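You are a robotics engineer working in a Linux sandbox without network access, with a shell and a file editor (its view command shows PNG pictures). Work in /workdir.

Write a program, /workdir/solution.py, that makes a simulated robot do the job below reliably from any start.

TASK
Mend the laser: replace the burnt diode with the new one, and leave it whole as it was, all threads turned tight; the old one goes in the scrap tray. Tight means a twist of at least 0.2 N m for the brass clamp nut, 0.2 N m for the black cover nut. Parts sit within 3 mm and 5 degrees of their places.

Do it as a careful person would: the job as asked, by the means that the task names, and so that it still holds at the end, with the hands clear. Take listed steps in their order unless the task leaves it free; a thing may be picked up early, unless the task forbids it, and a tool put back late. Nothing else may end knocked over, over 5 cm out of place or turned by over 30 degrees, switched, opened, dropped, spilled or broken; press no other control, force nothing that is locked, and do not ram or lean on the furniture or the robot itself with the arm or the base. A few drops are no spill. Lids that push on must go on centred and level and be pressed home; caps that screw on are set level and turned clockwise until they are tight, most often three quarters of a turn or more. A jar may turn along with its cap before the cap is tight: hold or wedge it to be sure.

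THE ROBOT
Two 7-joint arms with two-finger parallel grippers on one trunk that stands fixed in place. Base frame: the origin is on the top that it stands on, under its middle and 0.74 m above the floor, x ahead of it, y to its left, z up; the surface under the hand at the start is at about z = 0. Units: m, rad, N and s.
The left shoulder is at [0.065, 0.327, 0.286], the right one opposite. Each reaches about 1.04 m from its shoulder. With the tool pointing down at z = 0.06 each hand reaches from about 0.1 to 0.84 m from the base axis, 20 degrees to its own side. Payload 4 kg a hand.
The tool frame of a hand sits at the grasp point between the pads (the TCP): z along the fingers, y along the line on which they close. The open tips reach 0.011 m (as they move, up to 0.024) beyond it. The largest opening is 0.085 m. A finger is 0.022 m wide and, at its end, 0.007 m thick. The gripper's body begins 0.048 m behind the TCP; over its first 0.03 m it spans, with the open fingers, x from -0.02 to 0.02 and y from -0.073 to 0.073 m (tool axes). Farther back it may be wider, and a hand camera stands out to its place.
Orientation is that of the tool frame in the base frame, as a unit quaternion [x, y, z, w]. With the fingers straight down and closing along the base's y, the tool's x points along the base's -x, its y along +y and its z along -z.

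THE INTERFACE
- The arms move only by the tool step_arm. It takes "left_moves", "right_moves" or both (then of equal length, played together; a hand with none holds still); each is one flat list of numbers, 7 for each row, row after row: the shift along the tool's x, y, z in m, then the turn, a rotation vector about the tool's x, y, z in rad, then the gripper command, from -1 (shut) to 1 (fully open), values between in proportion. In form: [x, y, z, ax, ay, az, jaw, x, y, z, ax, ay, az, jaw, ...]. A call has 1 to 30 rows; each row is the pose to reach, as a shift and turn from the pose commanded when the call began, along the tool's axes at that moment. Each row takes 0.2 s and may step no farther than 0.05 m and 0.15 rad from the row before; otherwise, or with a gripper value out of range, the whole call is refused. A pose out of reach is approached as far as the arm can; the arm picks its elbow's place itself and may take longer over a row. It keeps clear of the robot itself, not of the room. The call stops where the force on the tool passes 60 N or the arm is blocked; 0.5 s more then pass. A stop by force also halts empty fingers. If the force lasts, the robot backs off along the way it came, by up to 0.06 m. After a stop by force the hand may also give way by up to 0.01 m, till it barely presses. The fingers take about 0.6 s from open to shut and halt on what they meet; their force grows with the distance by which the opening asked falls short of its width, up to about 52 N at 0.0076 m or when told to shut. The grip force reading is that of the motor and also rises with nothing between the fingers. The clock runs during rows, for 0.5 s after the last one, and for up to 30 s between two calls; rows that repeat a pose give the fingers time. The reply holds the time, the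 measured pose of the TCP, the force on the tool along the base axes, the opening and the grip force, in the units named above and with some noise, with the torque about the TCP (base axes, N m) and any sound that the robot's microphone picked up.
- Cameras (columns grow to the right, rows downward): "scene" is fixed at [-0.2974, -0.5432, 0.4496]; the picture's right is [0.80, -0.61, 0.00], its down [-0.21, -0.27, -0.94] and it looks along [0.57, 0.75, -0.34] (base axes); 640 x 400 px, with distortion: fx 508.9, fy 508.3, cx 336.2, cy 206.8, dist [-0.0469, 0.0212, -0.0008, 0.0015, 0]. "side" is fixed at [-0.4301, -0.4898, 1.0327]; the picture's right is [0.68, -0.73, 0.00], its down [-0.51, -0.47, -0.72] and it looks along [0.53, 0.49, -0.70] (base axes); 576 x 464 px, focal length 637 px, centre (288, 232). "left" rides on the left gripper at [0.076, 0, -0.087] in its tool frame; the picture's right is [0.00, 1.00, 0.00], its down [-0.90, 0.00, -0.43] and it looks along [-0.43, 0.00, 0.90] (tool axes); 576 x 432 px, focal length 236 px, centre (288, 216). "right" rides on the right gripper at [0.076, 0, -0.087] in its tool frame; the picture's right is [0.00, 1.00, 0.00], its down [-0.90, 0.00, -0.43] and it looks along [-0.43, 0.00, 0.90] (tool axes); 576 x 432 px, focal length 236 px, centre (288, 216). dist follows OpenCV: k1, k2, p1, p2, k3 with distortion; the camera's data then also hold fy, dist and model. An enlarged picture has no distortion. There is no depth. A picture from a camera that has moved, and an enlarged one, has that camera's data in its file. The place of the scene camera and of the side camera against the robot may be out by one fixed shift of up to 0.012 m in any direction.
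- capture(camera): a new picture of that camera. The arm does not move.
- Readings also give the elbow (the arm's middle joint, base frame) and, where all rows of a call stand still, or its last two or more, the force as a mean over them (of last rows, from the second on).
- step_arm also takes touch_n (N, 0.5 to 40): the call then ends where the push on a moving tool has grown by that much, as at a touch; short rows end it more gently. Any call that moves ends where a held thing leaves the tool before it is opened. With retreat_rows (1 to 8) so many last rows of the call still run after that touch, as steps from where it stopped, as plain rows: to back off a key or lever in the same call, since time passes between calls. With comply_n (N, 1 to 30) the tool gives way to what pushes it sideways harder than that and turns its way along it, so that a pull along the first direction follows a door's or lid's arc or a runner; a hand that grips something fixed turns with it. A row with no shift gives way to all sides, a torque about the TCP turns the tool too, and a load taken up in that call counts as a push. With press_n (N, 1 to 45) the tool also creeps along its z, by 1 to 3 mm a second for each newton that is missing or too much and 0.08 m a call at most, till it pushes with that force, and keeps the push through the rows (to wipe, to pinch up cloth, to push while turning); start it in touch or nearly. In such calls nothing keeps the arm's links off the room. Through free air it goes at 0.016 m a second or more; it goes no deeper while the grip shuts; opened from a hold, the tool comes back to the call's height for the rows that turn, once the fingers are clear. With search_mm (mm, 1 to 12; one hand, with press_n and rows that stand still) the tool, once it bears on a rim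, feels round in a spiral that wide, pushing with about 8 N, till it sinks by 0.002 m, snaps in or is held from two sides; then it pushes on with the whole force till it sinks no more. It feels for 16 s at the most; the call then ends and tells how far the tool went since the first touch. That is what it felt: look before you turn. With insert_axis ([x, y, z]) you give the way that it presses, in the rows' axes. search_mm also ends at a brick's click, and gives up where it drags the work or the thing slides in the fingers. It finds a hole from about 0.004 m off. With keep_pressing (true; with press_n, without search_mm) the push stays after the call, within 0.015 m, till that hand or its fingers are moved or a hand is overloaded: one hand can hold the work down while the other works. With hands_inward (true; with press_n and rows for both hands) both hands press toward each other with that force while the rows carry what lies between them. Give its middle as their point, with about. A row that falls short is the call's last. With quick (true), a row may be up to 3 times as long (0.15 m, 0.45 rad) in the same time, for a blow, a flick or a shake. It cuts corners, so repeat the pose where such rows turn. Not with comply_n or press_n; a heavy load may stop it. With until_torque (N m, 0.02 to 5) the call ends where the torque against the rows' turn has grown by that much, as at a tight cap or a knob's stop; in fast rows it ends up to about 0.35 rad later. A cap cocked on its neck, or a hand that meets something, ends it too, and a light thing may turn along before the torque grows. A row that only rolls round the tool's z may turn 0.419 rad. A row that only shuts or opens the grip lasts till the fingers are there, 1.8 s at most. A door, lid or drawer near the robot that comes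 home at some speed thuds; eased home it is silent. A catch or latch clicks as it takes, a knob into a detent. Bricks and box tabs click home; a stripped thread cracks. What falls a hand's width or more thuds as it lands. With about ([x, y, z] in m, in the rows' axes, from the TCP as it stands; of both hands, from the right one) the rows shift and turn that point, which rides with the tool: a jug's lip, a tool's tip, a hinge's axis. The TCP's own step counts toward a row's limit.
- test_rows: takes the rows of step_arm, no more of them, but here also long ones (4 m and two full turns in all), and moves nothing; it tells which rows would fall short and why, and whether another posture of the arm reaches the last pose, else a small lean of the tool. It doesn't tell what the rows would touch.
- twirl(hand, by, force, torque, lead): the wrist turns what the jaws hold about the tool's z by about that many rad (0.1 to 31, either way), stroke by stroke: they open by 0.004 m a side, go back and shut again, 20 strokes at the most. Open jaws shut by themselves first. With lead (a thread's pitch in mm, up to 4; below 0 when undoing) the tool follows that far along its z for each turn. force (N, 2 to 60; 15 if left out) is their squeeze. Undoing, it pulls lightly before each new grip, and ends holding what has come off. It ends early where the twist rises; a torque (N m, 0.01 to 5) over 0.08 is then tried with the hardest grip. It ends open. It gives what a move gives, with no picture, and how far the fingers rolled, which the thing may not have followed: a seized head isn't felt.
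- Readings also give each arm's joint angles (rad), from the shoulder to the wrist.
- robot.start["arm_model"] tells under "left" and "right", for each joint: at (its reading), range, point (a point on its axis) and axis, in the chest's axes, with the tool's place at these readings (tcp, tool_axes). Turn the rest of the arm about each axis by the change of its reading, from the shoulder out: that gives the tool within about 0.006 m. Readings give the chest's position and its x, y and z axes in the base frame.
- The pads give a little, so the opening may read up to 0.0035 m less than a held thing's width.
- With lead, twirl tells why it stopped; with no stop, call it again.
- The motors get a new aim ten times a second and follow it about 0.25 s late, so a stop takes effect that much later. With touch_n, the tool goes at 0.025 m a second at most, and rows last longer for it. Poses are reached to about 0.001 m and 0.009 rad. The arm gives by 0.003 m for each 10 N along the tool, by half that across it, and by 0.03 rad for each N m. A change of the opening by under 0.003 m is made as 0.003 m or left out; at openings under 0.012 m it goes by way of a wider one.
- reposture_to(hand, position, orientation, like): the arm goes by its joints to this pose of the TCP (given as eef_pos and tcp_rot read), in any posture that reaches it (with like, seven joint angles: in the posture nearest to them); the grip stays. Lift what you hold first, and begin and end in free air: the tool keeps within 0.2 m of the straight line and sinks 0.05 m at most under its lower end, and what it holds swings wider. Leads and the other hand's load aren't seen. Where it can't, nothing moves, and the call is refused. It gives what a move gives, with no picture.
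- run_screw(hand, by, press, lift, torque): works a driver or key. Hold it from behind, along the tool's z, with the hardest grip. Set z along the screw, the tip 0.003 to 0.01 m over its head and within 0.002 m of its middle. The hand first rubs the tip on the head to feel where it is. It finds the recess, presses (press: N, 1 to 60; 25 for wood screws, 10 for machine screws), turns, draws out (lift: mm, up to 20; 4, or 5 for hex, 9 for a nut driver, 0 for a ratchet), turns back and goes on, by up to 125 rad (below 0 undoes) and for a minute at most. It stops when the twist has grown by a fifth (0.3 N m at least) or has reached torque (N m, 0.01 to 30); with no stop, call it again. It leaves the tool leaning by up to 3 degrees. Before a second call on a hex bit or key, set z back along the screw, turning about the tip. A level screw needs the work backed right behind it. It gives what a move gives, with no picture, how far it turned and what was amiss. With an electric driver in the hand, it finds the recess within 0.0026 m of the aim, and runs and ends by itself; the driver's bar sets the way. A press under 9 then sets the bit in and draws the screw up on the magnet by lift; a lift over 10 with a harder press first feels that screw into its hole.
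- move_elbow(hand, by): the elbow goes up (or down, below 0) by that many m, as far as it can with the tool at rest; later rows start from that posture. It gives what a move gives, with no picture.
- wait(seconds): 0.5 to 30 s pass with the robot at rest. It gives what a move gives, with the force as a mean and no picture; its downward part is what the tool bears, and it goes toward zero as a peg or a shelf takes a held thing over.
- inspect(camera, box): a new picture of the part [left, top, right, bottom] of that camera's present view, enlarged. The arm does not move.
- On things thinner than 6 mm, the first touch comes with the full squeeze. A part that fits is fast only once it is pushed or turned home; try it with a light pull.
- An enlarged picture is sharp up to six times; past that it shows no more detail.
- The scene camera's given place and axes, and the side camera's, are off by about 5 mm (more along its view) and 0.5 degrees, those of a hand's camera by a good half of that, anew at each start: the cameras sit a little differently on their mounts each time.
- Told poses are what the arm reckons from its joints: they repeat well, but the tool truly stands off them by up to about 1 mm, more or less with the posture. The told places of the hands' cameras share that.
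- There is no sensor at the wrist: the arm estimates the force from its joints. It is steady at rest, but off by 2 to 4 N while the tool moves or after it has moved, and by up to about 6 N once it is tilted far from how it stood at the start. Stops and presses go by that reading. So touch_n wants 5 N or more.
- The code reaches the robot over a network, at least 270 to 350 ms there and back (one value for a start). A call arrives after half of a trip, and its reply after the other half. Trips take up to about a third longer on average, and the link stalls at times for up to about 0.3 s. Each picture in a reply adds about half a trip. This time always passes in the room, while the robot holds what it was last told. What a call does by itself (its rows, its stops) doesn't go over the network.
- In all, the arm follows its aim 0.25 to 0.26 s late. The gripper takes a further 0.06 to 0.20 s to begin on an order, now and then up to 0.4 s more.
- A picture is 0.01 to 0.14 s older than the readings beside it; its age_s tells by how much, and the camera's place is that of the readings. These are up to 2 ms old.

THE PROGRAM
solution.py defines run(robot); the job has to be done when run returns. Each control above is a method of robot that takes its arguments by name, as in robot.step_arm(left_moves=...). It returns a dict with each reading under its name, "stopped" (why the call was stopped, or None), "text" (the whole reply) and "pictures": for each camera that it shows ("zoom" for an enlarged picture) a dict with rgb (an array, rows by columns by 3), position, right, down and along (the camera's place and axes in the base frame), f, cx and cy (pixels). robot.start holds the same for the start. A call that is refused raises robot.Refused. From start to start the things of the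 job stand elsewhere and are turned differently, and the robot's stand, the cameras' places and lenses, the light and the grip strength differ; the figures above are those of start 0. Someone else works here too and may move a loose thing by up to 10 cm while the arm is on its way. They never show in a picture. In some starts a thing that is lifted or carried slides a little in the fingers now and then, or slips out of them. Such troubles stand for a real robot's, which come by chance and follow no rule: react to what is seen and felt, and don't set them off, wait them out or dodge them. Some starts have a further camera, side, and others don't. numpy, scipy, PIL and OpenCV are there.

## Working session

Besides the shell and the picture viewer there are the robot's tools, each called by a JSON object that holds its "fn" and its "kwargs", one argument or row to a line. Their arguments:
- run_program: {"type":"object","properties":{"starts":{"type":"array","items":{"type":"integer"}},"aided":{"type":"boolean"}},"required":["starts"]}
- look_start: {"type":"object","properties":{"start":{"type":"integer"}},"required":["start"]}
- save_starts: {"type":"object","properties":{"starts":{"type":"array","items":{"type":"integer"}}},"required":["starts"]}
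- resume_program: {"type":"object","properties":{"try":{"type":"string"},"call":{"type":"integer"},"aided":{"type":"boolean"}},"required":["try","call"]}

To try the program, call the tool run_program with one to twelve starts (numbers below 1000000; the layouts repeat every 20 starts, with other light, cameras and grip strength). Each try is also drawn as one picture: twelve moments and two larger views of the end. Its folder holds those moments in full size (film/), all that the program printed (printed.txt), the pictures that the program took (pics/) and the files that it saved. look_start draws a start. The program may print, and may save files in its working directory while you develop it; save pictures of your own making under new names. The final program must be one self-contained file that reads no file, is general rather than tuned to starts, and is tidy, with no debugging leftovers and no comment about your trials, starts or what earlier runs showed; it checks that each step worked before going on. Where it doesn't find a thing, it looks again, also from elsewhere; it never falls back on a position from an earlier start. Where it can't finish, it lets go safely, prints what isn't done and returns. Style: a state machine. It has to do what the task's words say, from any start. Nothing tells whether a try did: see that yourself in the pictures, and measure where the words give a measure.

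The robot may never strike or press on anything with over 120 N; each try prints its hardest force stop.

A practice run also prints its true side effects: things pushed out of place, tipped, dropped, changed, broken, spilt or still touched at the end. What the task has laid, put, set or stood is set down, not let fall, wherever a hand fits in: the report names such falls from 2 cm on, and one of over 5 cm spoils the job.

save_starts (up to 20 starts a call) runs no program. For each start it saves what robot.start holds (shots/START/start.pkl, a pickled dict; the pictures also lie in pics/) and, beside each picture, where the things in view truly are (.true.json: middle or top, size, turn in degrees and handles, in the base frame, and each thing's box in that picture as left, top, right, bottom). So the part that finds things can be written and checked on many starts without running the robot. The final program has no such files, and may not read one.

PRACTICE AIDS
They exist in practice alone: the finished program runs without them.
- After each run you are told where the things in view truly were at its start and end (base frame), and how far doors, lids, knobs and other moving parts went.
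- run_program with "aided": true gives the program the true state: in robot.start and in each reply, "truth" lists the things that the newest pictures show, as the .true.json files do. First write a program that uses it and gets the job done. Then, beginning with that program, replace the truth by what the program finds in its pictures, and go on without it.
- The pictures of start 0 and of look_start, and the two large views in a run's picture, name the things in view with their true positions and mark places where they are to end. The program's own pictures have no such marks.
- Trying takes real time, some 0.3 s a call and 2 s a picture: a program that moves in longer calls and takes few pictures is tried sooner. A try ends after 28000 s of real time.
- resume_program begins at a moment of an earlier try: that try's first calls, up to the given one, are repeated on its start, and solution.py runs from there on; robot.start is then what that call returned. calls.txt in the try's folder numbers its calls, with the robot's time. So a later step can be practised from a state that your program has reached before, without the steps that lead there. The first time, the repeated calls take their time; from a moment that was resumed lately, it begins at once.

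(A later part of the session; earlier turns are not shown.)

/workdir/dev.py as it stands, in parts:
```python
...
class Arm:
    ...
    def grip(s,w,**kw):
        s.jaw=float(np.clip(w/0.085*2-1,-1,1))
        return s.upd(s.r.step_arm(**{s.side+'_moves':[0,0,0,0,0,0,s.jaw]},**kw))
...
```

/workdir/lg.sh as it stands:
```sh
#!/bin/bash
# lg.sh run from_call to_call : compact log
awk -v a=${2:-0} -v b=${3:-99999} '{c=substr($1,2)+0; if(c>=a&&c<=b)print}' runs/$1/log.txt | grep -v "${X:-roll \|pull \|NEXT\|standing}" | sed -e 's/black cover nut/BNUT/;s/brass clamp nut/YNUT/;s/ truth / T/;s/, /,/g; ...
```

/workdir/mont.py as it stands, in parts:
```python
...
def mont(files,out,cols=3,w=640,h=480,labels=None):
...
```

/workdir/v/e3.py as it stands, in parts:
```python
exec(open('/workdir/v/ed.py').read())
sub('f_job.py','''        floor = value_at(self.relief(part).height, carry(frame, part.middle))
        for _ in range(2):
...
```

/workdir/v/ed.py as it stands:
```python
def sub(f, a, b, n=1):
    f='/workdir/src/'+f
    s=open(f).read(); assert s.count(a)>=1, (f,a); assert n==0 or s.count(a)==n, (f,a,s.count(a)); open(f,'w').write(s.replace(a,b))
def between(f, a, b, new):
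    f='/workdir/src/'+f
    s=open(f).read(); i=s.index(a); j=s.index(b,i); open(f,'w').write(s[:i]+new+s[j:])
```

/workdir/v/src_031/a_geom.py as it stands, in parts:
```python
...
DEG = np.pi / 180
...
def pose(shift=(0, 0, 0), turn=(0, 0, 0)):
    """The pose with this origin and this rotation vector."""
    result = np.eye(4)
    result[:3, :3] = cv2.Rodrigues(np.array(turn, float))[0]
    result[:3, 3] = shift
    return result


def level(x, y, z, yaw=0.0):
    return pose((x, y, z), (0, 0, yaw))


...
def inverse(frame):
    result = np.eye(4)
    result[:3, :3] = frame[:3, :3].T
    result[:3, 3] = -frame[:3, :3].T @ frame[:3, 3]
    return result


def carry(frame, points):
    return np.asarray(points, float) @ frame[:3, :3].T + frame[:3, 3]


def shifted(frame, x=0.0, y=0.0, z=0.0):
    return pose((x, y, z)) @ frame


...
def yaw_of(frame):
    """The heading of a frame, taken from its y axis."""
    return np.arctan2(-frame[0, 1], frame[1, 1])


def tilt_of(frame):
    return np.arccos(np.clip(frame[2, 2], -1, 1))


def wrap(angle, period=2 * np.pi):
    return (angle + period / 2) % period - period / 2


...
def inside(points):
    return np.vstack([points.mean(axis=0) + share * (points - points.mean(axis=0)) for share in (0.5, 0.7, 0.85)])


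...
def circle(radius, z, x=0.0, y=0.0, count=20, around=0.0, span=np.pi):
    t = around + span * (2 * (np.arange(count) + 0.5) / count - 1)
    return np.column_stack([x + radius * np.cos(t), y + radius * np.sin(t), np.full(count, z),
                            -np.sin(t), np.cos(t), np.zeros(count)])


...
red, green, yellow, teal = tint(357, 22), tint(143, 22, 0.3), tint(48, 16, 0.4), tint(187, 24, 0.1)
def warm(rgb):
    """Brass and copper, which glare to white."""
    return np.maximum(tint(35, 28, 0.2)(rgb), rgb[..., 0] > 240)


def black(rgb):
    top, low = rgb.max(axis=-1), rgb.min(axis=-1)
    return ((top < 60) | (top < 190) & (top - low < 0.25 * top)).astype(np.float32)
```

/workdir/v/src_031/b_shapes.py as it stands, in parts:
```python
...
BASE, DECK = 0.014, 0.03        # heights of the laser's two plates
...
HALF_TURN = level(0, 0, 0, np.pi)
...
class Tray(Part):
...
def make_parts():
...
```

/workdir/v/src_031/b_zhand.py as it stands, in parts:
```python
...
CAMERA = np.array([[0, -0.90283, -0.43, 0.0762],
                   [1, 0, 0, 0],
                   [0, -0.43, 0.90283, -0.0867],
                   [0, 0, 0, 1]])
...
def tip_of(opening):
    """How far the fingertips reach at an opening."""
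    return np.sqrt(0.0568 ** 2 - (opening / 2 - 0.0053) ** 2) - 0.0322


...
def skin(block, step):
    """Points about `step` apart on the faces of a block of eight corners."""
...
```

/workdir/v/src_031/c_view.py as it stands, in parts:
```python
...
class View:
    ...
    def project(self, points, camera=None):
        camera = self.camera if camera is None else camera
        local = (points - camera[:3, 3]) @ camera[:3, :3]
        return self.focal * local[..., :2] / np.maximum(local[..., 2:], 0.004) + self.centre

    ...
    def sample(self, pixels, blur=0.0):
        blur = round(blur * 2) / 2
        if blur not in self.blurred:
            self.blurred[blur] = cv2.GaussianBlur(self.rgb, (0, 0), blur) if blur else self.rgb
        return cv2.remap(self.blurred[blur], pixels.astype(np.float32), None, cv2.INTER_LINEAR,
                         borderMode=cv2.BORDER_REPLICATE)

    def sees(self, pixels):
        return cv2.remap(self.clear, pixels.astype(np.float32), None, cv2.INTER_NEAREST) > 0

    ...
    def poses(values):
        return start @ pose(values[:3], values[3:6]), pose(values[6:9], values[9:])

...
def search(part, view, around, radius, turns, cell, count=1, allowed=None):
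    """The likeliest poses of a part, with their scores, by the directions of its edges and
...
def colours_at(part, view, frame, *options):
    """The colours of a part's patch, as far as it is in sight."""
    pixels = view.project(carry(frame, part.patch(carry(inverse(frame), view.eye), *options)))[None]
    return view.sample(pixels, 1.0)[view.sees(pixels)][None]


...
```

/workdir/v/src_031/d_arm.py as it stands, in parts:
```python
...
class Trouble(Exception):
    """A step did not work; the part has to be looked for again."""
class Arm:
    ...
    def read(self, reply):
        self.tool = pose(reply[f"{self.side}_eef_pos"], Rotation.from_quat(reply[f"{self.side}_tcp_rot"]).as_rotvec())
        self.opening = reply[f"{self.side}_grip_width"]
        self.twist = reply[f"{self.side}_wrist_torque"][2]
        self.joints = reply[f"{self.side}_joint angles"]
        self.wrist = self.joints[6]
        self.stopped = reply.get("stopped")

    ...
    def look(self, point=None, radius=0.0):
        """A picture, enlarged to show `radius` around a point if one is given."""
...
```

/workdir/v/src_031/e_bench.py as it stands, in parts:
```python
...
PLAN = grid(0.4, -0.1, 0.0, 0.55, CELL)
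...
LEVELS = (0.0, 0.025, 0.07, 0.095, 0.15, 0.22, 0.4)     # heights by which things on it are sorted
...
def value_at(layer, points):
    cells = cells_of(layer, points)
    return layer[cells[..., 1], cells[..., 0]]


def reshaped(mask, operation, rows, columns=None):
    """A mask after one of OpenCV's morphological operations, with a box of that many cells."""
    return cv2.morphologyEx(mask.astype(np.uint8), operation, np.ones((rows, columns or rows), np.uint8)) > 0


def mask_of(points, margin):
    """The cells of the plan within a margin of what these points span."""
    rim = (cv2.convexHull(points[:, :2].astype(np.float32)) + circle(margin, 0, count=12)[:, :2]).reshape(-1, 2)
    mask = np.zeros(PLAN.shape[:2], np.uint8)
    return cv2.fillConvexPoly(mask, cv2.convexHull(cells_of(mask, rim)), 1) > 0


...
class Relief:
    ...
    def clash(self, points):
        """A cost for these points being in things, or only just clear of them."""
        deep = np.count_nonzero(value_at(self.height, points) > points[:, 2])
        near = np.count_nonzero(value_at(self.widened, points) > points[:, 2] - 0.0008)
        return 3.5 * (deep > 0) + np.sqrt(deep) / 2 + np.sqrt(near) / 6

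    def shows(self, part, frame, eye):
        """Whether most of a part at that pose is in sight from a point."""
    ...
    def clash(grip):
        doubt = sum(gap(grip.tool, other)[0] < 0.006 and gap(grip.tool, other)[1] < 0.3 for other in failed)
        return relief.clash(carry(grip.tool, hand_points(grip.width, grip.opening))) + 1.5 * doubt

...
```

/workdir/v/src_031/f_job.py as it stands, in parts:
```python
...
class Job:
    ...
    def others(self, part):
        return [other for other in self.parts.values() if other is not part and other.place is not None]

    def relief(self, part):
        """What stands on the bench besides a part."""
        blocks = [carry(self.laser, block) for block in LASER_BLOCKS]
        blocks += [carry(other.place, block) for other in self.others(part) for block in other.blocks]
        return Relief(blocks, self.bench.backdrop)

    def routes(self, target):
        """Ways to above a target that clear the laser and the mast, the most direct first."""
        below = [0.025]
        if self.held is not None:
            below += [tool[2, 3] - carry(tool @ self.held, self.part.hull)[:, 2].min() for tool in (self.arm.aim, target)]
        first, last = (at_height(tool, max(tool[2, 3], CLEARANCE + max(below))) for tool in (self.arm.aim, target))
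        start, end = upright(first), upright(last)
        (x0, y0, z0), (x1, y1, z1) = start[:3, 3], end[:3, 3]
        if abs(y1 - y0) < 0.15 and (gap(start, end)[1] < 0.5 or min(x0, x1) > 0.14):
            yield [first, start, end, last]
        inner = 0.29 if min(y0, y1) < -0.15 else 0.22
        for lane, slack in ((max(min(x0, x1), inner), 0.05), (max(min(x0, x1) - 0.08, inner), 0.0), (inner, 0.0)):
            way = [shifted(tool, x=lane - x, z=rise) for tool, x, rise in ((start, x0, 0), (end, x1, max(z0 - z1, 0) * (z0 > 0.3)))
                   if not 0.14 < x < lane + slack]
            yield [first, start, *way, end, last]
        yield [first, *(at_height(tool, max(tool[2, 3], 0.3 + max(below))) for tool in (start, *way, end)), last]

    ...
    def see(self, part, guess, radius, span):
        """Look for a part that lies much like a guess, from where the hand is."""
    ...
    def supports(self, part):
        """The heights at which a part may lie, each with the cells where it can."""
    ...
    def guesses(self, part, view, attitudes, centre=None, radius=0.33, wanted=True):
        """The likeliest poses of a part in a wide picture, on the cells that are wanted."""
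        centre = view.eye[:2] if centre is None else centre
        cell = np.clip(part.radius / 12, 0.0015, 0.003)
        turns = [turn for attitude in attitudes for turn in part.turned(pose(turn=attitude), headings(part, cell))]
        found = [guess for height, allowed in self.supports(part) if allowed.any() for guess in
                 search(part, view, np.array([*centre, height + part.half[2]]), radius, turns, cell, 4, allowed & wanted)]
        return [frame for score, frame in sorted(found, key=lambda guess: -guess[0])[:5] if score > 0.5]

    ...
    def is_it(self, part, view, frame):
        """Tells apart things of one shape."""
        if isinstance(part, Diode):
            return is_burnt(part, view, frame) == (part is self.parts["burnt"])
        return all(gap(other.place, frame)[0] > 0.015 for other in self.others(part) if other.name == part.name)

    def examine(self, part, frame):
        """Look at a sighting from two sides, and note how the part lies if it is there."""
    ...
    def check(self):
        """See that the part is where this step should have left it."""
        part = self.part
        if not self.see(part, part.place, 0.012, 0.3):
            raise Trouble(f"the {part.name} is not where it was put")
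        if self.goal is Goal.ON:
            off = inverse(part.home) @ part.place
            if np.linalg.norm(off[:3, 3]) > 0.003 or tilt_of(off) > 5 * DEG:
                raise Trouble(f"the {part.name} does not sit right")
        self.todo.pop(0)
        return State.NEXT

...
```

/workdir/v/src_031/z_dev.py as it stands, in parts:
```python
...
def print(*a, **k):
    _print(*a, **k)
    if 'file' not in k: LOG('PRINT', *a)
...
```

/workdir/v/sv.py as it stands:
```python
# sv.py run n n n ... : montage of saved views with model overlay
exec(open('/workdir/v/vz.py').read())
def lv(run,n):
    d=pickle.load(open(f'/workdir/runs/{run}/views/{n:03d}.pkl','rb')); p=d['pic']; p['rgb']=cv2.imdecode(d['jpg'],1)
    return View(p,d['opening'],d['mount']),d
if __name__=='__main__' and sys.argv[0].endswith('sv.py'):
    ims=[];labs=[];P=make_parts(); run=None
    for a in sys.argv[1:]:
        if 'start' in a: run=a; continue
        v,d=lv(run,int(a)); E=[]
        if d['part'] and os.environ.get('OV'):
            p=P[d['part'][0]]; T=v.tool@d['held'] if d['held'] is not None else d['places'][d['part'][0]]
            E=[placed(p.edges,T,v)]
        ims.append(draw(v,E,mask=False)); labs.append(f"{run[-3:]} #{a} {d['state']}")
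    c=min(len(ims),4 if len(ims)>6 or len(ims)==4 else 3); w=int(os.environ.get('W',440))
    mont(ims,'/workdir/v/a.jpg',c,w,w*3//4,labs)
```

{"fn": "run_program", "kwargs": {
  "starts": [1100,1101,1102,1103,1104,1105,1106,1107,1108,1109,1110,1111]
}}

```text
start 1100: the program ran to its end; ended at 1553 s after 869 calls; force stops 0; side effects: none; picture: runs/032_start1100/film.png
truly, at the start (base frame, m): diode middle [0.314, -0.091, 0.008], turned -100.0 degrees; red laser cover middle [0.21, 0.12, 0.07], turned -90.0 degrees; black cover nut middle [0.21, 0.188, 0.11], turned -90.0 degrees; black cover nut middle [0.21, 0.052, 0.11], turned -90.0 degrees; scrap tray top [0.14, -0.095, 0.004], turned 117.0 degrees; laser leaflet middle [0.481, 0.195, 0.133], turned -95.0 degrees; diode keeper middle [0.346, -0.158, 0.01], turned -57.0 degrees; scrap tray middle [0.14, -0.095, 0.013], turned -63.0 degrees
truly, at the end (base frame, m): diode middle [0.228, 0.137, 0.042], turned -90.0 degrees; red laser cover middle [0.21, 0.12, 0.07], turned -90.0 degrees; black cover nut middle [0.21, 0.188, 0.11], turned -89.0 degrees; black cover nut middle [0.21, 0.052, 0.11], turned -86.0 degrees; burnt diode middle [0.143, -0.085, 0.012], turned 72.0 degrees; scrap tray top [0.14, -0.095, 0.004], turned 117.0 degrees; scrap tray middle [0.14, -0.095, 0.013], turned -63.0 degrees; laser leaflet middle [0.481, 0.195, 0.133], turned -95.0 degrees; diode keeper middle [0.346, -0.158, 0.01], turned -57.0 degrees
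the laser is mended

start 1101: the program ran to its end; ended at 1669 s after 979 calls; force stops 0; side effects: none; picture: runs/032_start1101/film.png
truly, at the start (base frame, m): diode middle [0.348, 0.021, 0.008], turned -96.0 degrees; red laser cover middle [0.21, 0.17, 0.07], turned -90.0 degrees; black cover nut middle [0.21, 0.238, 0.11], turned -90.0 degrees; black cover nut middle [0.21, 0.102, 0.11], turned -90.0 degrees; scrap tray top [0.258, -0.2, 0.004], turned 54.0 degrees; laser leaflet middle [0.474, 0.296, 0.133], turned -93.0 degrees; diode keeper middle [0.3, -0.065, 0.01], turned -90.0 degrees; scrap tray middle [0.258, -0.2, 0.013], turned -126.0 degrees
truly, at the end (base frame, m): diode middle [0.228, 0.187, 0.042], turned -90.0 degrees; red laser cover middle [0.209, 0.17, 0.069], turned -90.0 degrees; black cover nut middle [0.21, 0.238, 0.11], turned -97.0 degrees; black cover nut middle [0.21, 0.102, 0.11], turned -96.0 degrees; scrap tray top [0.258, -0.2, 0.004], turned 54.0 degrees; diode keeper middle [0.3, -0.065, 0.01], turned -90.0 degrees; laser leaflet middle [0.474, 0.296, 0.133], turned -93.0 degrees; scrap tray middle [0.258, -0.2, 0.013], turned -126.0 degrees
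the laser is mended

start 1102: the program ran to its end; ended at 1666 s after 960 calls; force stops 0; side effects: none; picture: runs/032_start1102/film.png
truly, at the start (base frame, m): diode middle [0.347, 0.019, 0.008], turned 178.0 degrees; red laser cover middle [0.21, 0.22, 0.07], turned -90.0 degrees; black cover nut middle [0.21, 0.288, 0.11], turned -90.0 degrees; black cover nut middle [0.21, 0.152, 0.11], turned -90.0 degrees; scrap tray top [0.149, 0.021, 0.004], turned 50.0 degrees; diode keeper middle [0.308, -0.042, 0.01], turned -78.0 degrees; laser leaflet middle [0.495, 0.236, 0.133], turned -91.0 degrees; scrap tray middle [0.149, 0.021, 0.013], turned -130.0 degrees
truly, at the end (base frame, m): diode middle [0.228, 0.237, 0.042], turned -90.0 degrees; red laser cover middle [0.21, 0.22, 0.069], turned -90.0 degrees; black cover nut middle [0.21, 0.288, 0.11], turned -28.0 degrees; black cover nut middle [0.21, 0.152, 0.11], turned -92.0 degrees; burnt diode middle [0.151, 0.03, 0.012], turned 75.0 degrees; scrap tray top [0.149, 0.021, 0.004], turned 50.0 degrees; scrap tray middle [0.149, 0.021, 0.013], turned -130.0 degrees; laser leaflet middle [0.495, 0.236, 0.133], turned -91.0 degrees; diode keeper middle [0.308, -0.042, 0.01], turned -78.0 degrees
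the laser is mended

start 1103: the program ran to its end; ended at 1721 s after 1014 calls; force stops 0; side effects: none; picture: runs/032_start1103/film.png
truly, at the start (base frame, m): diode middle [0.147, -0.071, 0.008], turned 54.0 degrees; red laser cover middle [0.16, 0.17, 0.07], turned -90.0 degrees; black cover nut middle [0.16, 0.238, 0.11], turned -90.0 degrees; black cover nut middle [0.16, 0.102, 0.11], turned -90.0 degrees; scrap tray top [0.036, -0.196, 0.004], turned 121.0 degrees; diode keeper middle [0.25, -0.065, 0.01], turned -90.0 degrees; laser leaflet middle [0.367, 0.288, 0.133], turned -90.0 degrees
truly, at the end (base frame, m): diode middle [0.178, 0.186, 0.042], turned -90.0 degrees; red laser cover middle [0.16, 0.17, 0.07], turned -90.0 degrees; black cover nut middle [0.16, 0.238, 0.11], turned -90.0 degrees; black cover nut middle [0.16, 0.102, 0.11], turned -174.0 degrees; burnt diode middle [0.035, -0.189, 0.012], turned 101.0 degrees; scrap tray top [0.035, -0.196, 0.004], turned 121.0 degrees; laser leaflet middle [0.367, 0.288, 0.133], turned -90.0 degrees; diode keeper middle [0.25, -0.065, 0.01], turned -90.0 degrees; scrap tray middle [0.035, -0.196, 0.013], turned -59.0 degrees
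the laser is mended

start 1104: the program ran to its end; ended at 1790 s after 1095 calls; force stops 0; side effects: none; picture: runs/032_start1104/film.png
truly, at the start (base frame, m): diode middle [0.264, 0.217, 0.008], turned 101.0 degrees; red laser cover middle [0.16, 0.17, 0.07], turned -90.0 degrees; black cover nut middle [0.16, 0.238, 0.11], turned -90.0 degrees; black cover nut middle [0.16, 0.102, 0.11], turned -90.0 degrees; scrap tray top [0.119, -0.073, 0.004], turned 97.0 degrees; laser leaflet middle [0.419, 0.09, 0.133], turned -91.0 degrees; diode keeper middle [0.25, -0.065, 0.01], turned -90.0 degrees; scrap tray middle [0.119, -0.073, 0.013], turned -83.0 degrees
truly, at the end (base frame, m): diode middle [0.179, 0.186, 0.042], turned -90.0 degrees; red laser cover middle [0.16, 0.171, 0.069], turned -90.0 degrees; black cover nut middle [0.16, 0.238, 0.11], turned 148.0 degrees; black cover nut middle [0.16, 0.102, 0.11], turned 178.0 degrees; burnt diode middle [0.127, -0.064, 0.012], turned 78.0 degrees; scrap tray top [0.119, -0.073, 0.004], turned 97.0 degrees; laser leaflet middle [0.419, 0.09, 0.133], turned -91.0 degrees; scrap tray middle [0.119, -0.073, 0.013], turned -83.0 degrees; diode keeper middle [0.25, -0.065, 0.01], turned -90.0 degrees
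grasp: the new diode is no longer there
the laser is mended

start 1105: the program ran to its end; ended at 1563 s after 893 calls; force stops 0; side effects: none; picture: runs/032_start1105/film.png
truly, at the start (base frame, m): diode middle [0.229, -0.141, 0.008], turned 33.0 degrees; red laser cover middle [0.26, 0.12, 0.07], turned -90.0 degrees; black cover nut middle [0.26, 0.188, 0.11], turned -90.0 degrees; black cover nut middle [0.26, 0.052, 0.11], turned -90.0 degrees; scrap tray top [0.11, -0.183, 0.004], turned 126.0 degrees; laser leaflet middle [0.486, 0.153, 0.133], turned -88.0 degrees; diode keeper middle [0.35, -0.115, 0.01], turned -90.0 degrees
truly, at the end (base frame, m): diode middle [0.279, 0.136, 0.042], turned -90.0 degrees; red laser cover middle [0.259, 0.12, 0.069], turned -90.0 degrees; black cover nut middle [0.26, 0.188, 0.11], turned -90.0 degrees; black cover nut middle [0.26, 0.052, 0.11], turned 38.0 degrees; burnt diode middle [0.112, -0.177, 0.012], turned 71.0 degrees; scrap tray top [0.11, -0.183, 0.004], turned 126.0 degrees; laser leaflet middle [0.486, 0.153, 0.133], turned -88.0 degrees; diode keeper middle [0.35, -0.115, 0.01], turned -90.0 degrees; scrap tray middle [0.11, -0.183, 0.013], turned -54.0 degrees
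grasp: the black cover nut is no longer there
the laser is mended

start 1106: the program ran to its end; ended at 1905 s after 1110 calls; force stops 0; side effects: none; picture: runs/032_start1106/film.png
truly, at the start (base frame, m): diode middle [0.065, 0.146, 0.008], turned -81.0 degrees; red laser cover middle [0.16, 0.12, 0.07], turned -90.0 degrees; black cover nut middle [0.16, 0.188, 0.11], turned -90.0 degrees; black cover nut middle [0.16, 0.052, 0.11], turned -90.0 degrees; scrap tray top [0.085, -0.163, 0.004], turned 100.0 degrees; laser leaflet middle [0.435, 0.177, 0.133], turned -86.0 degrees; diode keeper middle [0.25, -0.115, 0.01], turned -90.0 degrees
truly, at the end (base frame, m): diode middle [0.178, 0.137, 0.042], turned -90.0 degrees; red laser cover middle [0.16, 0.12, 0.07], turned -90.0 degrees; black cover nut middle [0.16, 0.188, 0.11], turned -89.0 degrees; black cover nut middle [0.16, 0.052, 0.11], turned -91.0 degrees; scrap tray top [0.085, -0.163, 0.004], turned 100.0 degrees; diode keeper middle [0.25, -0.115, 0.01], turned -90.0 degrees; laser leaflet middle [0.435, 0.177, 0.133], turned -86.0 degrees; scrap tray middle [0.085, -0.163, 0.013], turned -80.0 degrees
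grasp: the clamp bar is no longer there
check: the brass clamp nut is not where it was put
the laser is mended

start 1107: the program ran to its end; ended at 1694 s after 979 calls; force stops 0; side effects: none; picture: runs/032_start1107/film.png
truly, at the start (base frame, m): diode middle [0.339, 0.15, 0.008], turned 71.0 degrees; red laser cover middle [0.21, 0.22, 0.07], turned -90.0 degrees; black cover nut middle [0.21, 0.288, 0.11], turned -90.0 degrees; black cover nut middle [0.21, 0.152, 0.11], turned -90.0 degrees; scrap tray top [0.162, -0.032, 0.004], turned 71.0 degrees; laser leaflet middle [0.49, 0.122, 0.133], turned -94.0 degrees; diode keeper middle [0.3, -0.015, 0.01], turned -90.0 degrees; scrap tray middle [0.162, -0.032, 0.013], turned -109.0 degrees
truly, at the end (base frame, m): diode middle [0.228, 0.237, 0.042], turned -90.0 degrees; red laser cover middle [0.21, 0.22, 0.069], turned -90.0 degrees; black cover nut middle [0.21, 0.288, 0.11], turned -25.0 degrees; black cover nut middle [0.21, 0.152, 0.11], turned -91.0 degrees; burnt diode middle [0.168, -0.022, 0.012], turned 70.0 degrees; scrap tray top [0.162, -0.032, 0.004], turned 71.0 degrees; scrap tray middle [0.162, -0.032, 0.013], turned -109.0 degrees; laser leaflet middle [0.49, 0.122, 0.133], turned -94.0 degrees; diode keeper middle [0.3, -0.015, 0.01], turned -90.0 degrees
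grasp: the new diode is no longer there
the laser is mended

start 1108: the program ran to its end; ended at 1806 s after 1051 calls; force stops 0; side effects: none; picture: runs/032_start1108/film.png
truly, at the start (base frame, m): diode middle [0.329, -0.135, 0.012], turned -82.0 degrees; red laser cover middle [0.21, 0.17, 0.07], turned -90.0 degrees; black cover nut middle [0.21, 0.238, 0.11], turned -90.0 degrees; black cover nut middle [0.21, 0.102, 0.11], turned -90.0 degrees; scrap tray top [0.045, -0.154, 0.004], turned 115.0 degrees; laser leaflet middle [0.464, 0.234, 0.133], turned -98.0 degrees; diode keeper middle [0.333, -0.068, 0.01], turned -66.0 degrees
truly, at the end (base frame, m): diode middle [0.227, 0.186, 0.042], turned -90.0 degrees; red laser cover middle [0.21, 0.171, 0.07], turned -90.0 degrees; black cover nut middle [0.21, 0.238, 0.11], turned -93.0 degrees; black cover nut middle [0.21, 0.102, 0.11], turned -87.0 degrees; burnt diode middle [0.04, -0.145, 0.012], turned 96.0 degrees; scrap tray top [0.045, -0.154, 0.004], turned 115.0 degrees; laser leaflet middle [0.464, 0.234, 0.133], turned -98.0 degrees; diode keeper middle [0.333, -0.068, 0.01], turned -66.0 degrees; scrap tray middle [0.045, -0.154, 0.013], turned -65.0 degrees
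check: the brass clamp nut is not where it was put
the laser is mended

start 1109: the program ran to its end; ended at 1716 s after 984 calls; force stops 0; side effects: none; picture: runs/032_start1109/film.png
truly, at the start (base frame, m): diode middle [0.438, 0.013, 0.008], turned 94.0 degrees; red laser cover middle [0.31, 0.17, 0.07], turned -90.0 degrees; black cover nut middle [0.31, 0.238, 0.11], turned -90.0 degrees; black cover nut middle [0.31, 0.102, 0.11], turned -90.0 degrees; scrap tray top [0.265, -0.145, 0.004], turned 94.0 degrees; laser leaflet middle [0.582, 0.13, 0.133], turned -86.0 degrees; diode keeper middle [0.4, -0.065, 0.01], turned -90.0 degrees; scrap tray middle [0.265, -0.145, 0.013], turned -86.0 degrees
truly, at the end (base frame, m): diode middle [0.329, 0.187, 0.042], turned -90.0 degrees; red laser cover middle [0.31, 0.17, 0.069], turned -90.0 degrees; black cover nut middle [0.31, 0.238, 0.11], turned -93.0 degrees; black cover nut middle [0.31, 0.102, 0.11], turned -51.0 degrees; burnt diode middle [0.272, -0.14, 0.012], turned 41.0 degrees; scrap tray top [0.265, -0.145, 0.004], turned 94.0 degrees; laser leaflet middle [0.582, 0.13, 0.133], turned -86.0 degrees; diode keeper middle [0.4, -0.065, 0.01], turned -90.0 degrees; scrap tray middle [0.265, -0.145, 0.013], turned -86.0 degrees
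park: stopped in row 24 (right hand): the held thing left the tool; the commanded pose is now the measured one
fit: the new diode needs another grip
fit: stopped in row 7 (right hand): the held thing left the tool; the commanded pose is now the measured one
grasp: the black cover nut is not in the fingers
the laser is mended

start 1110: the program ran to its end; ended at 1669 s after 936 calls; force stops 0; side effects: none; picture: runs/032_start1110/film.png
truly, at the start (base frame, m): diode middle [0.378, -0.024, 0.008], turned -179.0 degrees; red laser cover middle [0.26, 0.12, 0.07], turned -90.0 degrees; black cover nut middle [0.26, 0.188, 0.11], turned -90.0 degrees; black cover nut middle [0.26, 0.052, 0.11], turned -90.0 degrees; scrap tray top [0.195, -0.09, 0.004], turned -26.0 degrees; diode keeper middle [0.35, -0.115, 0.01], turned -90.0 degrees; laser leaflet middle [0.536, 0.112, 0.133], turned -87.0 degrees; scrap tray middle [0.195, -0.09, 0.013], turned 154.0 degrees
truly, at the end (base frame, m): diode middle [0.278, 0.137, 0.042], turned -90.0 degrees; red laser cover middle [0.26, 0.12, 0.07], turned -90.0 degrees; black cover nut middle [0.26, 0.188, 0.11], turned -131.0 degrees; black cover nut middle [0.26, 0.052, 0.11], turned -87.0 degrees; burnt diode middle [0.202, -0.076, 0.012], turned 61.0 degrees; scrap tray top [0.196, -0.09, 0.004], turned -26.0 degrees; scrap tray middle [0.196, -0.09, 0.013], turned 154.0 degrees; laser leaflet middle [0.536, 0.112, 0.133], turned -87.0 degrees; diode keeper middle [0.35, -0.115, 0.01], turned -90.0 degrees
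fit: the new diode needs another grip
the laser is mended

start 1111: the program ran to its end; ended at 1567 s after 884 calls; force stops 0; side effects: none; picture: runs/032_start1111/film.png
truly, at the start (base frame, m): diode middle [0.204, 0.136, 0.008], turned -9.0 degrees; red laser cover middle [0.31, 0.17, 0.07], turned -90.0 degrees; black cover nut middle [0.31, 0.238, 0.11], turned -90.0 degrees; black cover nut middle [0.31, 0.102, 0.11], turned -90.0 degrees; scrap tray top [0.212, -0.126, 0.004], turned 116.0 degrees; diode keeper middle [0.4, -0.065, 0.01], turned -90.0 degrees; laser leaflet middle [0.545, 0.253, 0.133], turned -77.0 degrees; scrap tray middle [0.212, -0.126, 0.013], turned -64.0 degrees
truly, at the end (base frame, m): diode middle [0.329, 0.186, 0.042], turned -90.0 degrees; red laser cover middle [0.31, 0.169, 0.069], turned -90.0 degrees; black cover nut middle [0.31, 0.238, 0.11], turned -87.0 degrees; black cover nut middle [0.31, 0.102, 0.11], turned -97.0 degrees; burnt diode middle [0.216, -0.12, 0.012], turned 54.0 degrees; scrap tray top [0.212, -0.126, 0.004], turned 116.0 degrees; laser leaflet middle [0.545, 0.253, 0.133], turned -77.0 degrees; diode keeper middle [0.4, -0.065, 0.01], turned -90.0 degrees; scrap tray middle [0.212, -0.126, 0.013], turned -64.0 degrees
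park: stopped in row 4 (right hand): the held thing left the tool; the commanded pose is now the measured one
the laser is mended
```

```bash
cd /workdir; ls runs/032_start1101/film | head -20; ls runs/032_start1101/pics | wc -l; ls runs/032_start1101/pics | sed -n 1,8p; n=$(grep -m1 "not where it was put" runs/031_start47/log.txt | cut -c2-4); X="roll \|pull \|NEXT\|locate.*None" C=200 ./lg.sh 031_start47 $((n-12)) $((n+28)) | head -24; cat mont.py
```

```text
00_0s.png
01_66s.png
02_108s.png
03_177s.png
04_283s.png
05_391s.png
06_602s.png
07_787s.png
08_974s.png
09_1198s.png
10_1401s.png
11_1669s.png
172
000_left.json
000_left.png
000_right.json
000_right.png
000_scene.json
000_scene.png
000_side.json
000_side.png
[679 1143]   steady 0.060
[679 1143]   TURN_TIGHT 0.387
[680 1144] CHECK YNUT (198.9,236.1,123.1|y27.9 t179.8) w 0.0357
[681 1144]   see#76 YNUT None guess (199.2,236.0,58.5|y28.6 t0.2)  [0.99,0.28,0.99,0.31] T[0.199,0.236,0.066] -130.0 0
[681 1144] PRINT check: the YNUT is not where it was put
[683 1148] FIND YNUT (199.0,236.2,164.5|y27.9 t179.9) w 0.0357
[691 1153]   locate#[78] YNUT (198.2,229.4,52.5|y80.1 t17.7) up [-0.3  -0.    0.95] mid [198.6 231.7  59.6] max 1.0 0.7s T[0.199,0.236,0.066] -130.0 0
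[697 1164]   locate#[83,84] YNUT (199.3,236.3,58.5|t0.5) up [0.01 0.   1.  ] mid [199.3 236.2  66. ] max 0.99 1.9s T[0.199,0.236,0.066] -130.0 0
[697 1164] GRASP YNUT (199.0,231.6,160.5|y-9.8 t179.7) w 0.0357
[697 1164]   standing (199.2,236.0,59.0|t0.0) moved [-0.1674 -0.2957  0.4995] [0.99]
[698 1164]   grip (199.2,236.0,87.5|y-90.0 t180.0) lean -0 w 0.0256 o 0.0350 mountable True put 0.00 0.0s
[702 1174]   see#85 YNUT (199.2,236.4,59.1|t0.4) off(0.1,0.1,0.1|y0.1 t0.4) [0.98] T[0.199,0.236,0.066] -130.0 0
[702 1174]   standing (199.2,236.3,59.0|t0.0) moved [-0.0237 -0.1489 -0.0722] [0.98]
import sys,cv2,numpy as np
def mont(files,out,cols=3,w=640,h=480,labels=None):
    ims=[]
    for i,f in enumerate(files):
        im=cv2.imread(f) if isinstance(f,str) else f
        s=min(w/im.shape[1],h/im.shape[0]); im=cv2.resize(im,None,fx=s,fy=s,interpolation=cv2.INTER_AREA if s<1 else cv2.INTER_CUBIC)
        c=np.zeros((h,w,3),np.uint8); c[:im.shape[0],:im.shape[1]]=im[:h,:w]
        lab=labels[i] if labels else (f.split('/')[-1] if isinstance(f,str) else str(i))
        cv2.putText(c,lab,(4,16),0,0.5,(0,255,255),1); ims.append(c)
    while len(ims)%cols: ims.append(np.zeros((h,w,3),np.uint8))
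    cv2.imwrite(out,np.vstack([np.hstack(ims[i:i+cols]) for i in range(0,len(ims),cols)]),[cv2.IMWRITE_JPEG_QUALITY,92])
if __name__=='__main__':
    a=sys.argv
    mont(a[5:],a[1],int(a[2]),int(a[3]),int(a[4]))
```

```bash
cd /workdir && cat > v/t15.py <<'E'
import sys; sys.argv=['x']
exec(open('/workdir/v/sv.py').read())
import glob,json
P=make_parts()
v,d=lv('031_start47',76); p=P['brass_nut']; T=d['places']['brass_nut']
c=colours_at(p,v,T); print(warm(c).mean(), np.percentile(c[0],[10,50,90],axis=0), np.percentile(cv2.cvtColor(c/255,cv2.COLOR_RGB2HSV)[0],[10,50,90],axis=0))
ims=[v.rgb[...,::-1].astype(np.uint8)]; labs=['47 #76']
for r in ('032_start1101','032_start1106'):
    fs=sorted(glob.glob(f'/workdir/runs/{r}/pics/*zoom*.png'))
    sc=[]
    for f in fs:
        im=cv2.imread(f)[...,::-1].astype(np.float32); sc.append(yellow(im).mean())
    idx=[i for i,s in enumerate(sc) if s>0.25]
    print(r,[(fs[i].split('/')[-1],round(sc[i],2)) for i in idx])
    ims.append(cv2.imread(fs[idx[-1]])); labs.append(r[-4:]+' '+fs[idx[-1]].split('/')[-1])
for r in ('032_start1101','032_start1106'):
    ims.append(cv2.imread(f'/workdir/runs/{r}/film.png')[600:,:640]); labs.append(r)
mont(ims,'/workdir/v/a.jpg',3,480,360,labs)
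E
python3 v/t15.py
```

```text
0.11327227 [[30.0572 26.8005 26.6185]
 [41.8257 36.4002 35.2212]
 [58.8075 55.6476 53.9946]] [[ 20.5802   0.0587   0.1194]
 [331.6455   0.109    0.1727]
 [352.242    0.3091   0.2328]]
032_start1101 [('029_zoom.png', np.float32(0.36)), ('422_zoom.png', np.float32(0.48)), ('432_zoom.png', np.float32(0.56))]
032_start1106 [('028_zoom.png', np.float32(0.4)), ('431_zoom.png', np.float32(0.43)), ('441_zoom.png', np.float32(0.51)), ('495_zoom.png', np.float32(0.34))]
```

View /workdir/v/a.jpg

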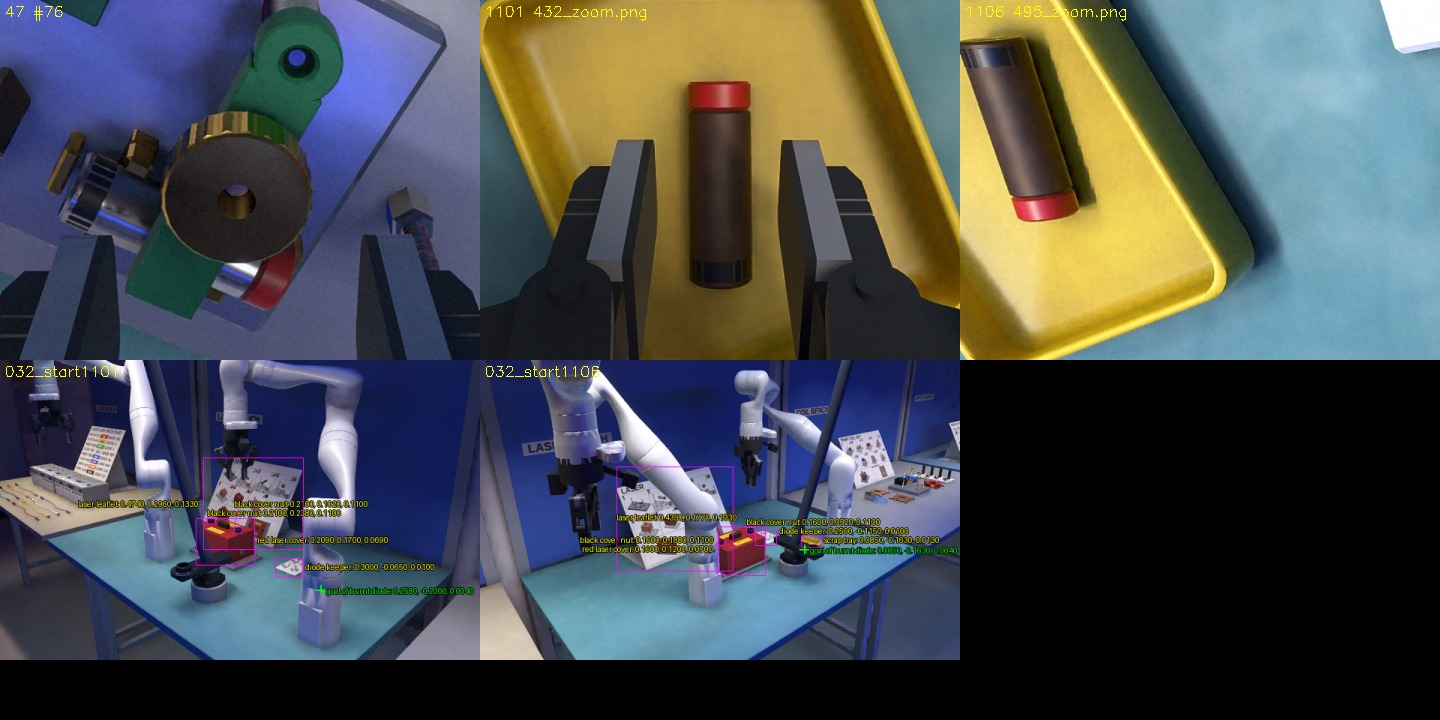

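```bash
cd /workdir && cat > v/t16.py <<'E'
import sys; sys.argv=['x']
exec(open('/workdir/v/sv.py').read())
import glob,re
P=make_parts()
res={'brass':[], 'black':[]}
for r in sorted(glob.glob('/workdir/runs/03[01]_start*')):
    for l in open(r+'/log.txt'):
        m=re.search(r'see#(\d+) (brass|black) \w+ nut (None guess )?\(([-\d.]+),([-\d.]+),([-\d.]+)\|y([-\d.]+) t([\d.]+)\).*\[(0\.9|1\.0)',l)
        if not m: continue
        v,d=lv(r.split('/')[-1],int(m.group(1))); T=level(*[float(m.group(i))/1000 for i in (4,5,6)]); p=P['brass_nut']
        eye=carry(inverse(T),v.eye); t=np.arctan2(eye[1],eye[0])
        def col(pts):
            px=v.project(carry(T,pts))[None]; return v.sample(px,1.0)[v.sees(px)][None]
        top=col(inside(p.face)); rim=col(np.vstack([circle(0.0126,z,count=12,around=t,span=1.1) for z in (0.008,0.012)])[:,:3])
        res[m.group(2)].append((warm(top).mean(),warm(rim).mean(),black(top).mean(),black(rim).mean()))
for k,a in res.items():
    a=np.array(a); print(k,len(a)); print(np.percentile(a,[0,1,5,25,50,95,99,100],axis=0).round(2).T)
    print(' mean both',np.percentile(a[:,:2].mean(axis=1),[0,1,5,50,99,100]).round(2))
a=np.array(res['brass']); print(a[np.argsort(a[:,0])[:10]].round(2))
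E
python3 v/t16.py
```

```text
brass 146
[[0.1  0.54 0.9  0.92 0.97 0.99 1.   1.  ]
 [0.   0.   0.   0.04 0.35 0.72 0.76 0.84]
 [0.   0.   0.   0.03 0.07 0.92 0.95 0.96]
 [0.12 0.17 0.25 0.38 0.52 1.   1.   1.  ]]
 mean both [0.27 0.36 0.45 0.62 0.88 0.91]
black 213
[[0.   0.   0.   0.   0.   0.05 0.24 0.37]
 [0.   0.   0.   0.   0.   0.   0.03 0.19]
 [0.98 0.98 1.   1.   1.   1.   1.   1.  ]
 [0.08 0.5  0.71 0.92 1.   1.   1.   1.  ]]
 mean both [0.   0.   0.   0.   0.12 0.18]
[[0.1  0.44 0.92 0.42]
 [0.52 0.71 0.94 0.38]
 [0.57 0.01 0.96 0.96]
 [0.68 0.6  0.93 0.25]
 [0.72 0.55 0.92 0.42]
 [0.89 0.04 0.76 0.96]
 [0.89 0.56 0.96 0.67]
 [0.9  0.   0.11 0.83]
 [0.9  0.   0.64 1.  ]
 [0.9  0.   0.69 1.  ]]
```

```bash
cd /workdir && python3 - <<'E'
exec(open('/workdir/v/ed.py').read())
sub('f_job.py','''        if not self.see(part, part.place, 0.012, 0.3):
            raise Trouble(f"the {part.name} is not where it was put")''','''        if not (self.see(part, part.place, 0.012, 0.3) or self.examine(part, part.place)):
            raise Trouble(f"the {part.name} is not where it was put")''')
E
awk 'length>120 {print FILENAME": "FNR": "$0}' src/[a-y]_*.py
```

```text
src/b_shapes.py: 136:         hidden = [(out < radius - 0.0004) & (foot + 0.0004 < z) & (z < top - 0.0004) for radius, foot, top in self.drums]
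src/b_shapes.py: 217:         return carry(self.along, np.vstack([circle(0.0078, z, count=5, around=np.arctan2(y, x), span=0.6) for z in ys])[:, :3])
src/b_zhand.py: 51:     return np.vstack([skin(block, np.clip((tip_of(opening) - block[:, 2].max()) / 6, 0.003, 0.016)) for block in blocks])
src/c_view.py: 103:         return np.concatenate([((view.project(carry(part, points), view.camera @ error) - found) * normal).sum(axis=1) / span
src/c_view.py: 170:         scores.append(fft.irfft2((spectra * fft.rfft2(stencil, size).conj()).sum(axis=0), size)[:len(points), :len(points)])
src/c_view.py: 177:         poses.append((float(best[row, column]), shifted(turns[which[row, column]], *points[row, column, :2], around[2])))
src/e_bench.py: 39:     stencil = sum(cost * mask_of(points + PLAN[middle, middle], margin) for margin, cost in ((0.01, 2.5), (0.024, 0.002)))
src/e_bench.py: 93:                 heights = np.maximum(heights, mask_of(block, 0.003) * (block[:, 2].max() if other.is_tall else LEVELS[1]))
src/e_bench.py: 205:     yield from (grip for grip in usual if clash(grip) == 0 and relief.shows(part, part.place, (grip.tool @ CAMERA)[:3, 3]))
src/f_job.py: 58:             below += [tool[2, 3] - carry(tool @ self.held, self.part.hull)[:, 2].min() for tool in (self.arm.aim, target)]
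src/f_job.py: 66:             way = [shifted(tool, x=lane - x, z=rise) for tool, x, rise in ((start, x0, 0), (end, x1, max(z0 - z1, 0) * (z0 > 0.3)))
src/f_job.py: 109:         return self.arm.look(carry(frame, part.face.mean(axis=0) if part.is_tall else part.middle), part.radius + margin)
src/f_job.py: 113:         if part.period == np.pi and part.place is not None and abs(wrap(yaw_of(part.place) - yaw_of(frame))) > np.pi / 2:
src/f_job.py: 146:             heights = [DECK] + [carry(other.place, other.face)[:, 2].min() for other in self.others(part) if other.is_tall]
src/f_job.py: 157:                  search(part, view, np.array([*centre, height + part.half[2]]), radius, turns, cell, 4, allowed & wanted)]
src/f_job.py: 213:                 if frame is None or value_at(misses, carry(frame, part.middle)) > 1 or not self.is_it(part, close, frame):
src/f_job.py: 347:         for x, y, z, yaw in ((0.035, 0.07, 0.23, -10), (0.03, -0.08, 0.21, -10), (0, -0.03, 0.2, -90), (-0.01, 0, 0.21, -170)):
src/f_job.py: 403:         return np.linalg.norm(off[:2, 3]) < 0.005 and tilt_of(off) < 0.15 and (part.period == 0 or abs(yaw_of(off)) < 0.15)
src/f_job.py: 525:         frames = [level(x, y, Tray.floor + 0.025 * np.sin(abs(pitch) * DEG), heading + turn * DEG) @ pose(turn=(0, pitch * DEG, 0))
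```

```bash
cd /workdir && python3 - <<'E'
exec(open('/workdir/v/ed.py').read())
sub('b_shapes.py','''        hidden = [(out < radius - 0.0004) & (foot + 0.0004 < z) & (z < top - 0.0004) for radius, foot, top in self.drums]''',
'''        hidden = [(out < radius - 0.0004) & (foot + 0.0004 < z) & (z < top - 0.0004)
                  for radius, foot, top in self.drums]''')
sub('b_shapes.py','''        return carry(self.along, np.vstack([circle(0.0078, z, count=5, around=np.arctan2(y, x), span=0.6) for z in ys])[:, :3])''',
'''        arcs = [circle(0.0078, z, count=5, around=np.arctan2(y, x), span=0.6) for z in ys]
        return carry(self.along, np.vstack(arcs)[:, :3])''')
sub('b_zhand.py','''    return np.vstack([skin(block, np.clip((tip_of(opening) - block[:, 2].max()) / 6, 0.003, 0.016)) for block in blocks])''',
'''    return np.vstack([skin(block, np.clip((tip_of(opening) - block[:, 2].max()) / 6, 0.003, 0.016))
                      for block in blocks])''')
sub('c_view.py','''        return np.concatenate([((view.project(carry(part, points), view.camera @ error) - found) * normal).sum(axis=1) / span
                               for view, (points, normal, found, _, span) in zip(views, matches)])''',
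'''        return np.concatenate([
            ((view.project(carry(part, points), view.camera @ error) - found) * normal).sum(axis=1) / span
            for view, (points, normal, found, _, span) in zip(views, matches)])''')
sub('c_view.py','''        scores.append(fft.irfft2((spectra * fft.rfft2(stencil, size).conj()).sum(axis=0), size)[:len(points), :len(points)])''',
'''        score = fft.irfft2((spectra * fft.rfft2(stencil, size).conj()).sum(axis=0), size)
        scores.append(score[:len(points), :len(points)])''')
sub('c_view.py','''        poses.append((float(best[row, column]), shifted(turns[which[row, column]], *points[row, column, :2], around[2])))''',
'''        frame = shifted(turns[which[row, column]], *points[row, column, :2], around[2])
        poses.append((float(best[row, column]), frame))''')
sub('e_bench.py','''    stencil = sum(cost * mask_of(points + PLAN[middle, middle], margin) for margin, cost in ((0.01, 2.5), (0.024, 0.002)))''',
'''    stencil = sum(cost * mask_of(points + PLAN[middle, middle], margin)
                  for margin, cost in ((0.01, 2.5), (0.024, 0.002)))''')
sub('e_bench.py','''                heights = np.maximum(heights, mask_of(block, 0.003) * (block[:, 2].max() if other.is_tall else LEVELS[1]))''',
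'''                top = block[:, 2].max() if other.is_tall else LEVELS[1]
                heights = np.maximum(heights, top * mask_of(block, 0.003))''')
sub('e_bench.py','''    yield from (grip for grip in usual if clash(grip) == 0 and relief.shows(part, part.place, (grip.tool @ CAMERA)[:3, 3]))''',
'''    yield from (grip for grip in usual
                if clash(grip) == 0 and relief.shows(part, part.place, (grip.tool @ CAMERA)[:3, 3]))''')
sub('f_job.py','''            below += [tool[2, 3] - carry(tool @ self.held, self.part.hull)[:, 2].min() for tool in (self.arm.aim, target)]''',
'''            below += [tool[2, 3] - carry(tool @ self.held, self.part.hull)[:, 2].min()
                      for tool in (self.arm.aim, target)]''')
sub('f_job.py','''            way = [shifted(tool, x=lane - x, z=rise) for tool, x, rise in ((start, x0, 0), (end, x1, max(z0 - z1, 0) * (z0 > 0.3)))
                   if not 0.14 < x < lane + slack]''',
'''            way = [shifted(tool, x=lane - x, z=rise) for tool, x, rise in ends if not 0.14 < x < lane + slack]''')
sub('f_job.py','''        inner = 0.29 if min(y0, y1) < -0.15 else 0.22
''','''        inner = 0.29 if min(y0, y1) < -0.15 else 0.22
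        ends = (start, x0, 0), (end, x1, max(z0 - z1, 0) * (z0 > 0.3))
''')
sub('f_job.py','''        return self.arm.look(carry(frame, part.face.mean(axis=0) if part.is_tall else part.middle), part.radius + margin)''',
'''        point = part.face.mean(axis=0) if part.is_tall else part.middle
        return self.arm.look(carry(frame, point), part.radius + margin)''')
sub('f_job.py','''        if part.period == np.pi and part.place is not None and abs(wrap(yaw_of(part.place) - yaw_of(frame))) > np.pi / 2:
            frame = frame @ HALF_TURN''',
'''        turned = part.place is not None and abs(wrap(yaw_of(part.place) - yaw_of(frame))) > np.pi / 2
        if turned and part.period == np.pi:
            frame = frame @ HALF_TURN''')
sub('f_job.py','''            heights = [DECK] + [carry(other.place, other.face)[:, 2].min() for other in self.others(part) if other.is_tall]
            supports += [(height, reshaped(np.abs(top - height) < 0.009, cv2.MORPH_DILATE, 5)) for height in heights]''',
'''            lids = [carry(other.place, other.face)[:, 2].min() for other in self.others(part) if other.is_tall]
            supports += [(z, reshaped(np.abs(top - z) < 0.009, cv2.MORPH_DILATE, 5)) for z in [DECK] + lids]''')
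sub('f_job.py','''        found = [guess for height, allowed in self.supports(part) if allowed.any() for guess in
                 search(part, view, np.array([*centre, height + part.half[2]]), radius, turns, cell, 4, allowed & wanted)]''',
'''        found = [guess for z, allowed in self.supports(part) if allowed.any() for guess in
                 search(part, view, np.array([*centre, z + part.half[2]]), radius, turns, cell, 4, allowed & wanted)]''')
sub('f_job.py','''                if frame is None or value_at(misses, carry(frame, part.middle)) > 1 or not self.is_it(part, close, frame):
                    continue
''','''                if frame is None or not self.is_it(part, close, frame):
                    continue
                if value_at(misses, carry(frame, part.middle)) > 1:
                    continue
''')
sub('f_job.py','''        for x, y, z, yaw in ((0.035, 0.07, 0.23, -10), (0.03, -0.08, 0.21, -10), (0, -0.03, 0.2, -90), (-0.01, 0, 0.21, -170)):''',
'''        for x, y, z, yaw in ((0.035, 0.07, 0.23, -10), (0.03, -0.08, 0.21, -10),
                             (0, -0.03, 0.2, -90), (-0.01, 0, 0.21, -170)):''')
sub('f_job.py','''        return np.linalg.norm(off[:2, 3]) < 0.005 and tilt_of(off) < 0.15 and (part.period == 0 or abs(yaw_of(off)) < 0.15)''',
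'''        in_line = part.period == 0 or abs(yaw_of(off)) < 0.15
        return in_line and tilt_of(off) < 0.15 and np.linalg.norm(off[:2, 3]) < 0.005''')
sub('f_job.py','''        frames = [level(x, y, Tray.floor + 0.025 * np.sin(abs(pitch) * DEG), heading + turn * DEG) @ pose(turn=(0, pitch * DEG, 0))
                  for pitch in (0, 15, -20) for turn in (0, -25, 25, -50, 50, -75, 75, -110, 110, 180)]''',
'''        pitches, turns = np.array([0, 15, -20]) * DEG, np.array([0, -25, 25, -50, 50, -75, 75, -110, 110, 180]) * DEG
        frames = [level(x, y, Tray.floor + 0.025 * np.sin(abs(pitch)), heading + turn) @ pose(turn=(0, pitch, 0))
                  for pitch in pitches for turn in turns]''')
E
awk 'length>120 {print FILENAME": "FNR": "$0}' src/[a-y]_*.py; ./build.sh dev; tail -5 src/d_arm.py | cat -A | cut -c1-60; head -4 src/e_bench.py | cat -A | cut -c1-40
```

```text
1907 solution.py
                box = [int(round(value)) for value in (*(mid
                picture = self.robot.inspect(camera=self.sid
                return View(picture, self.opening, self.moun
        return View(self.robot.capture(camera=self.side)["pi
$
$
$
# --------------------------------------
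# A layer is a square map of the bench, 
```

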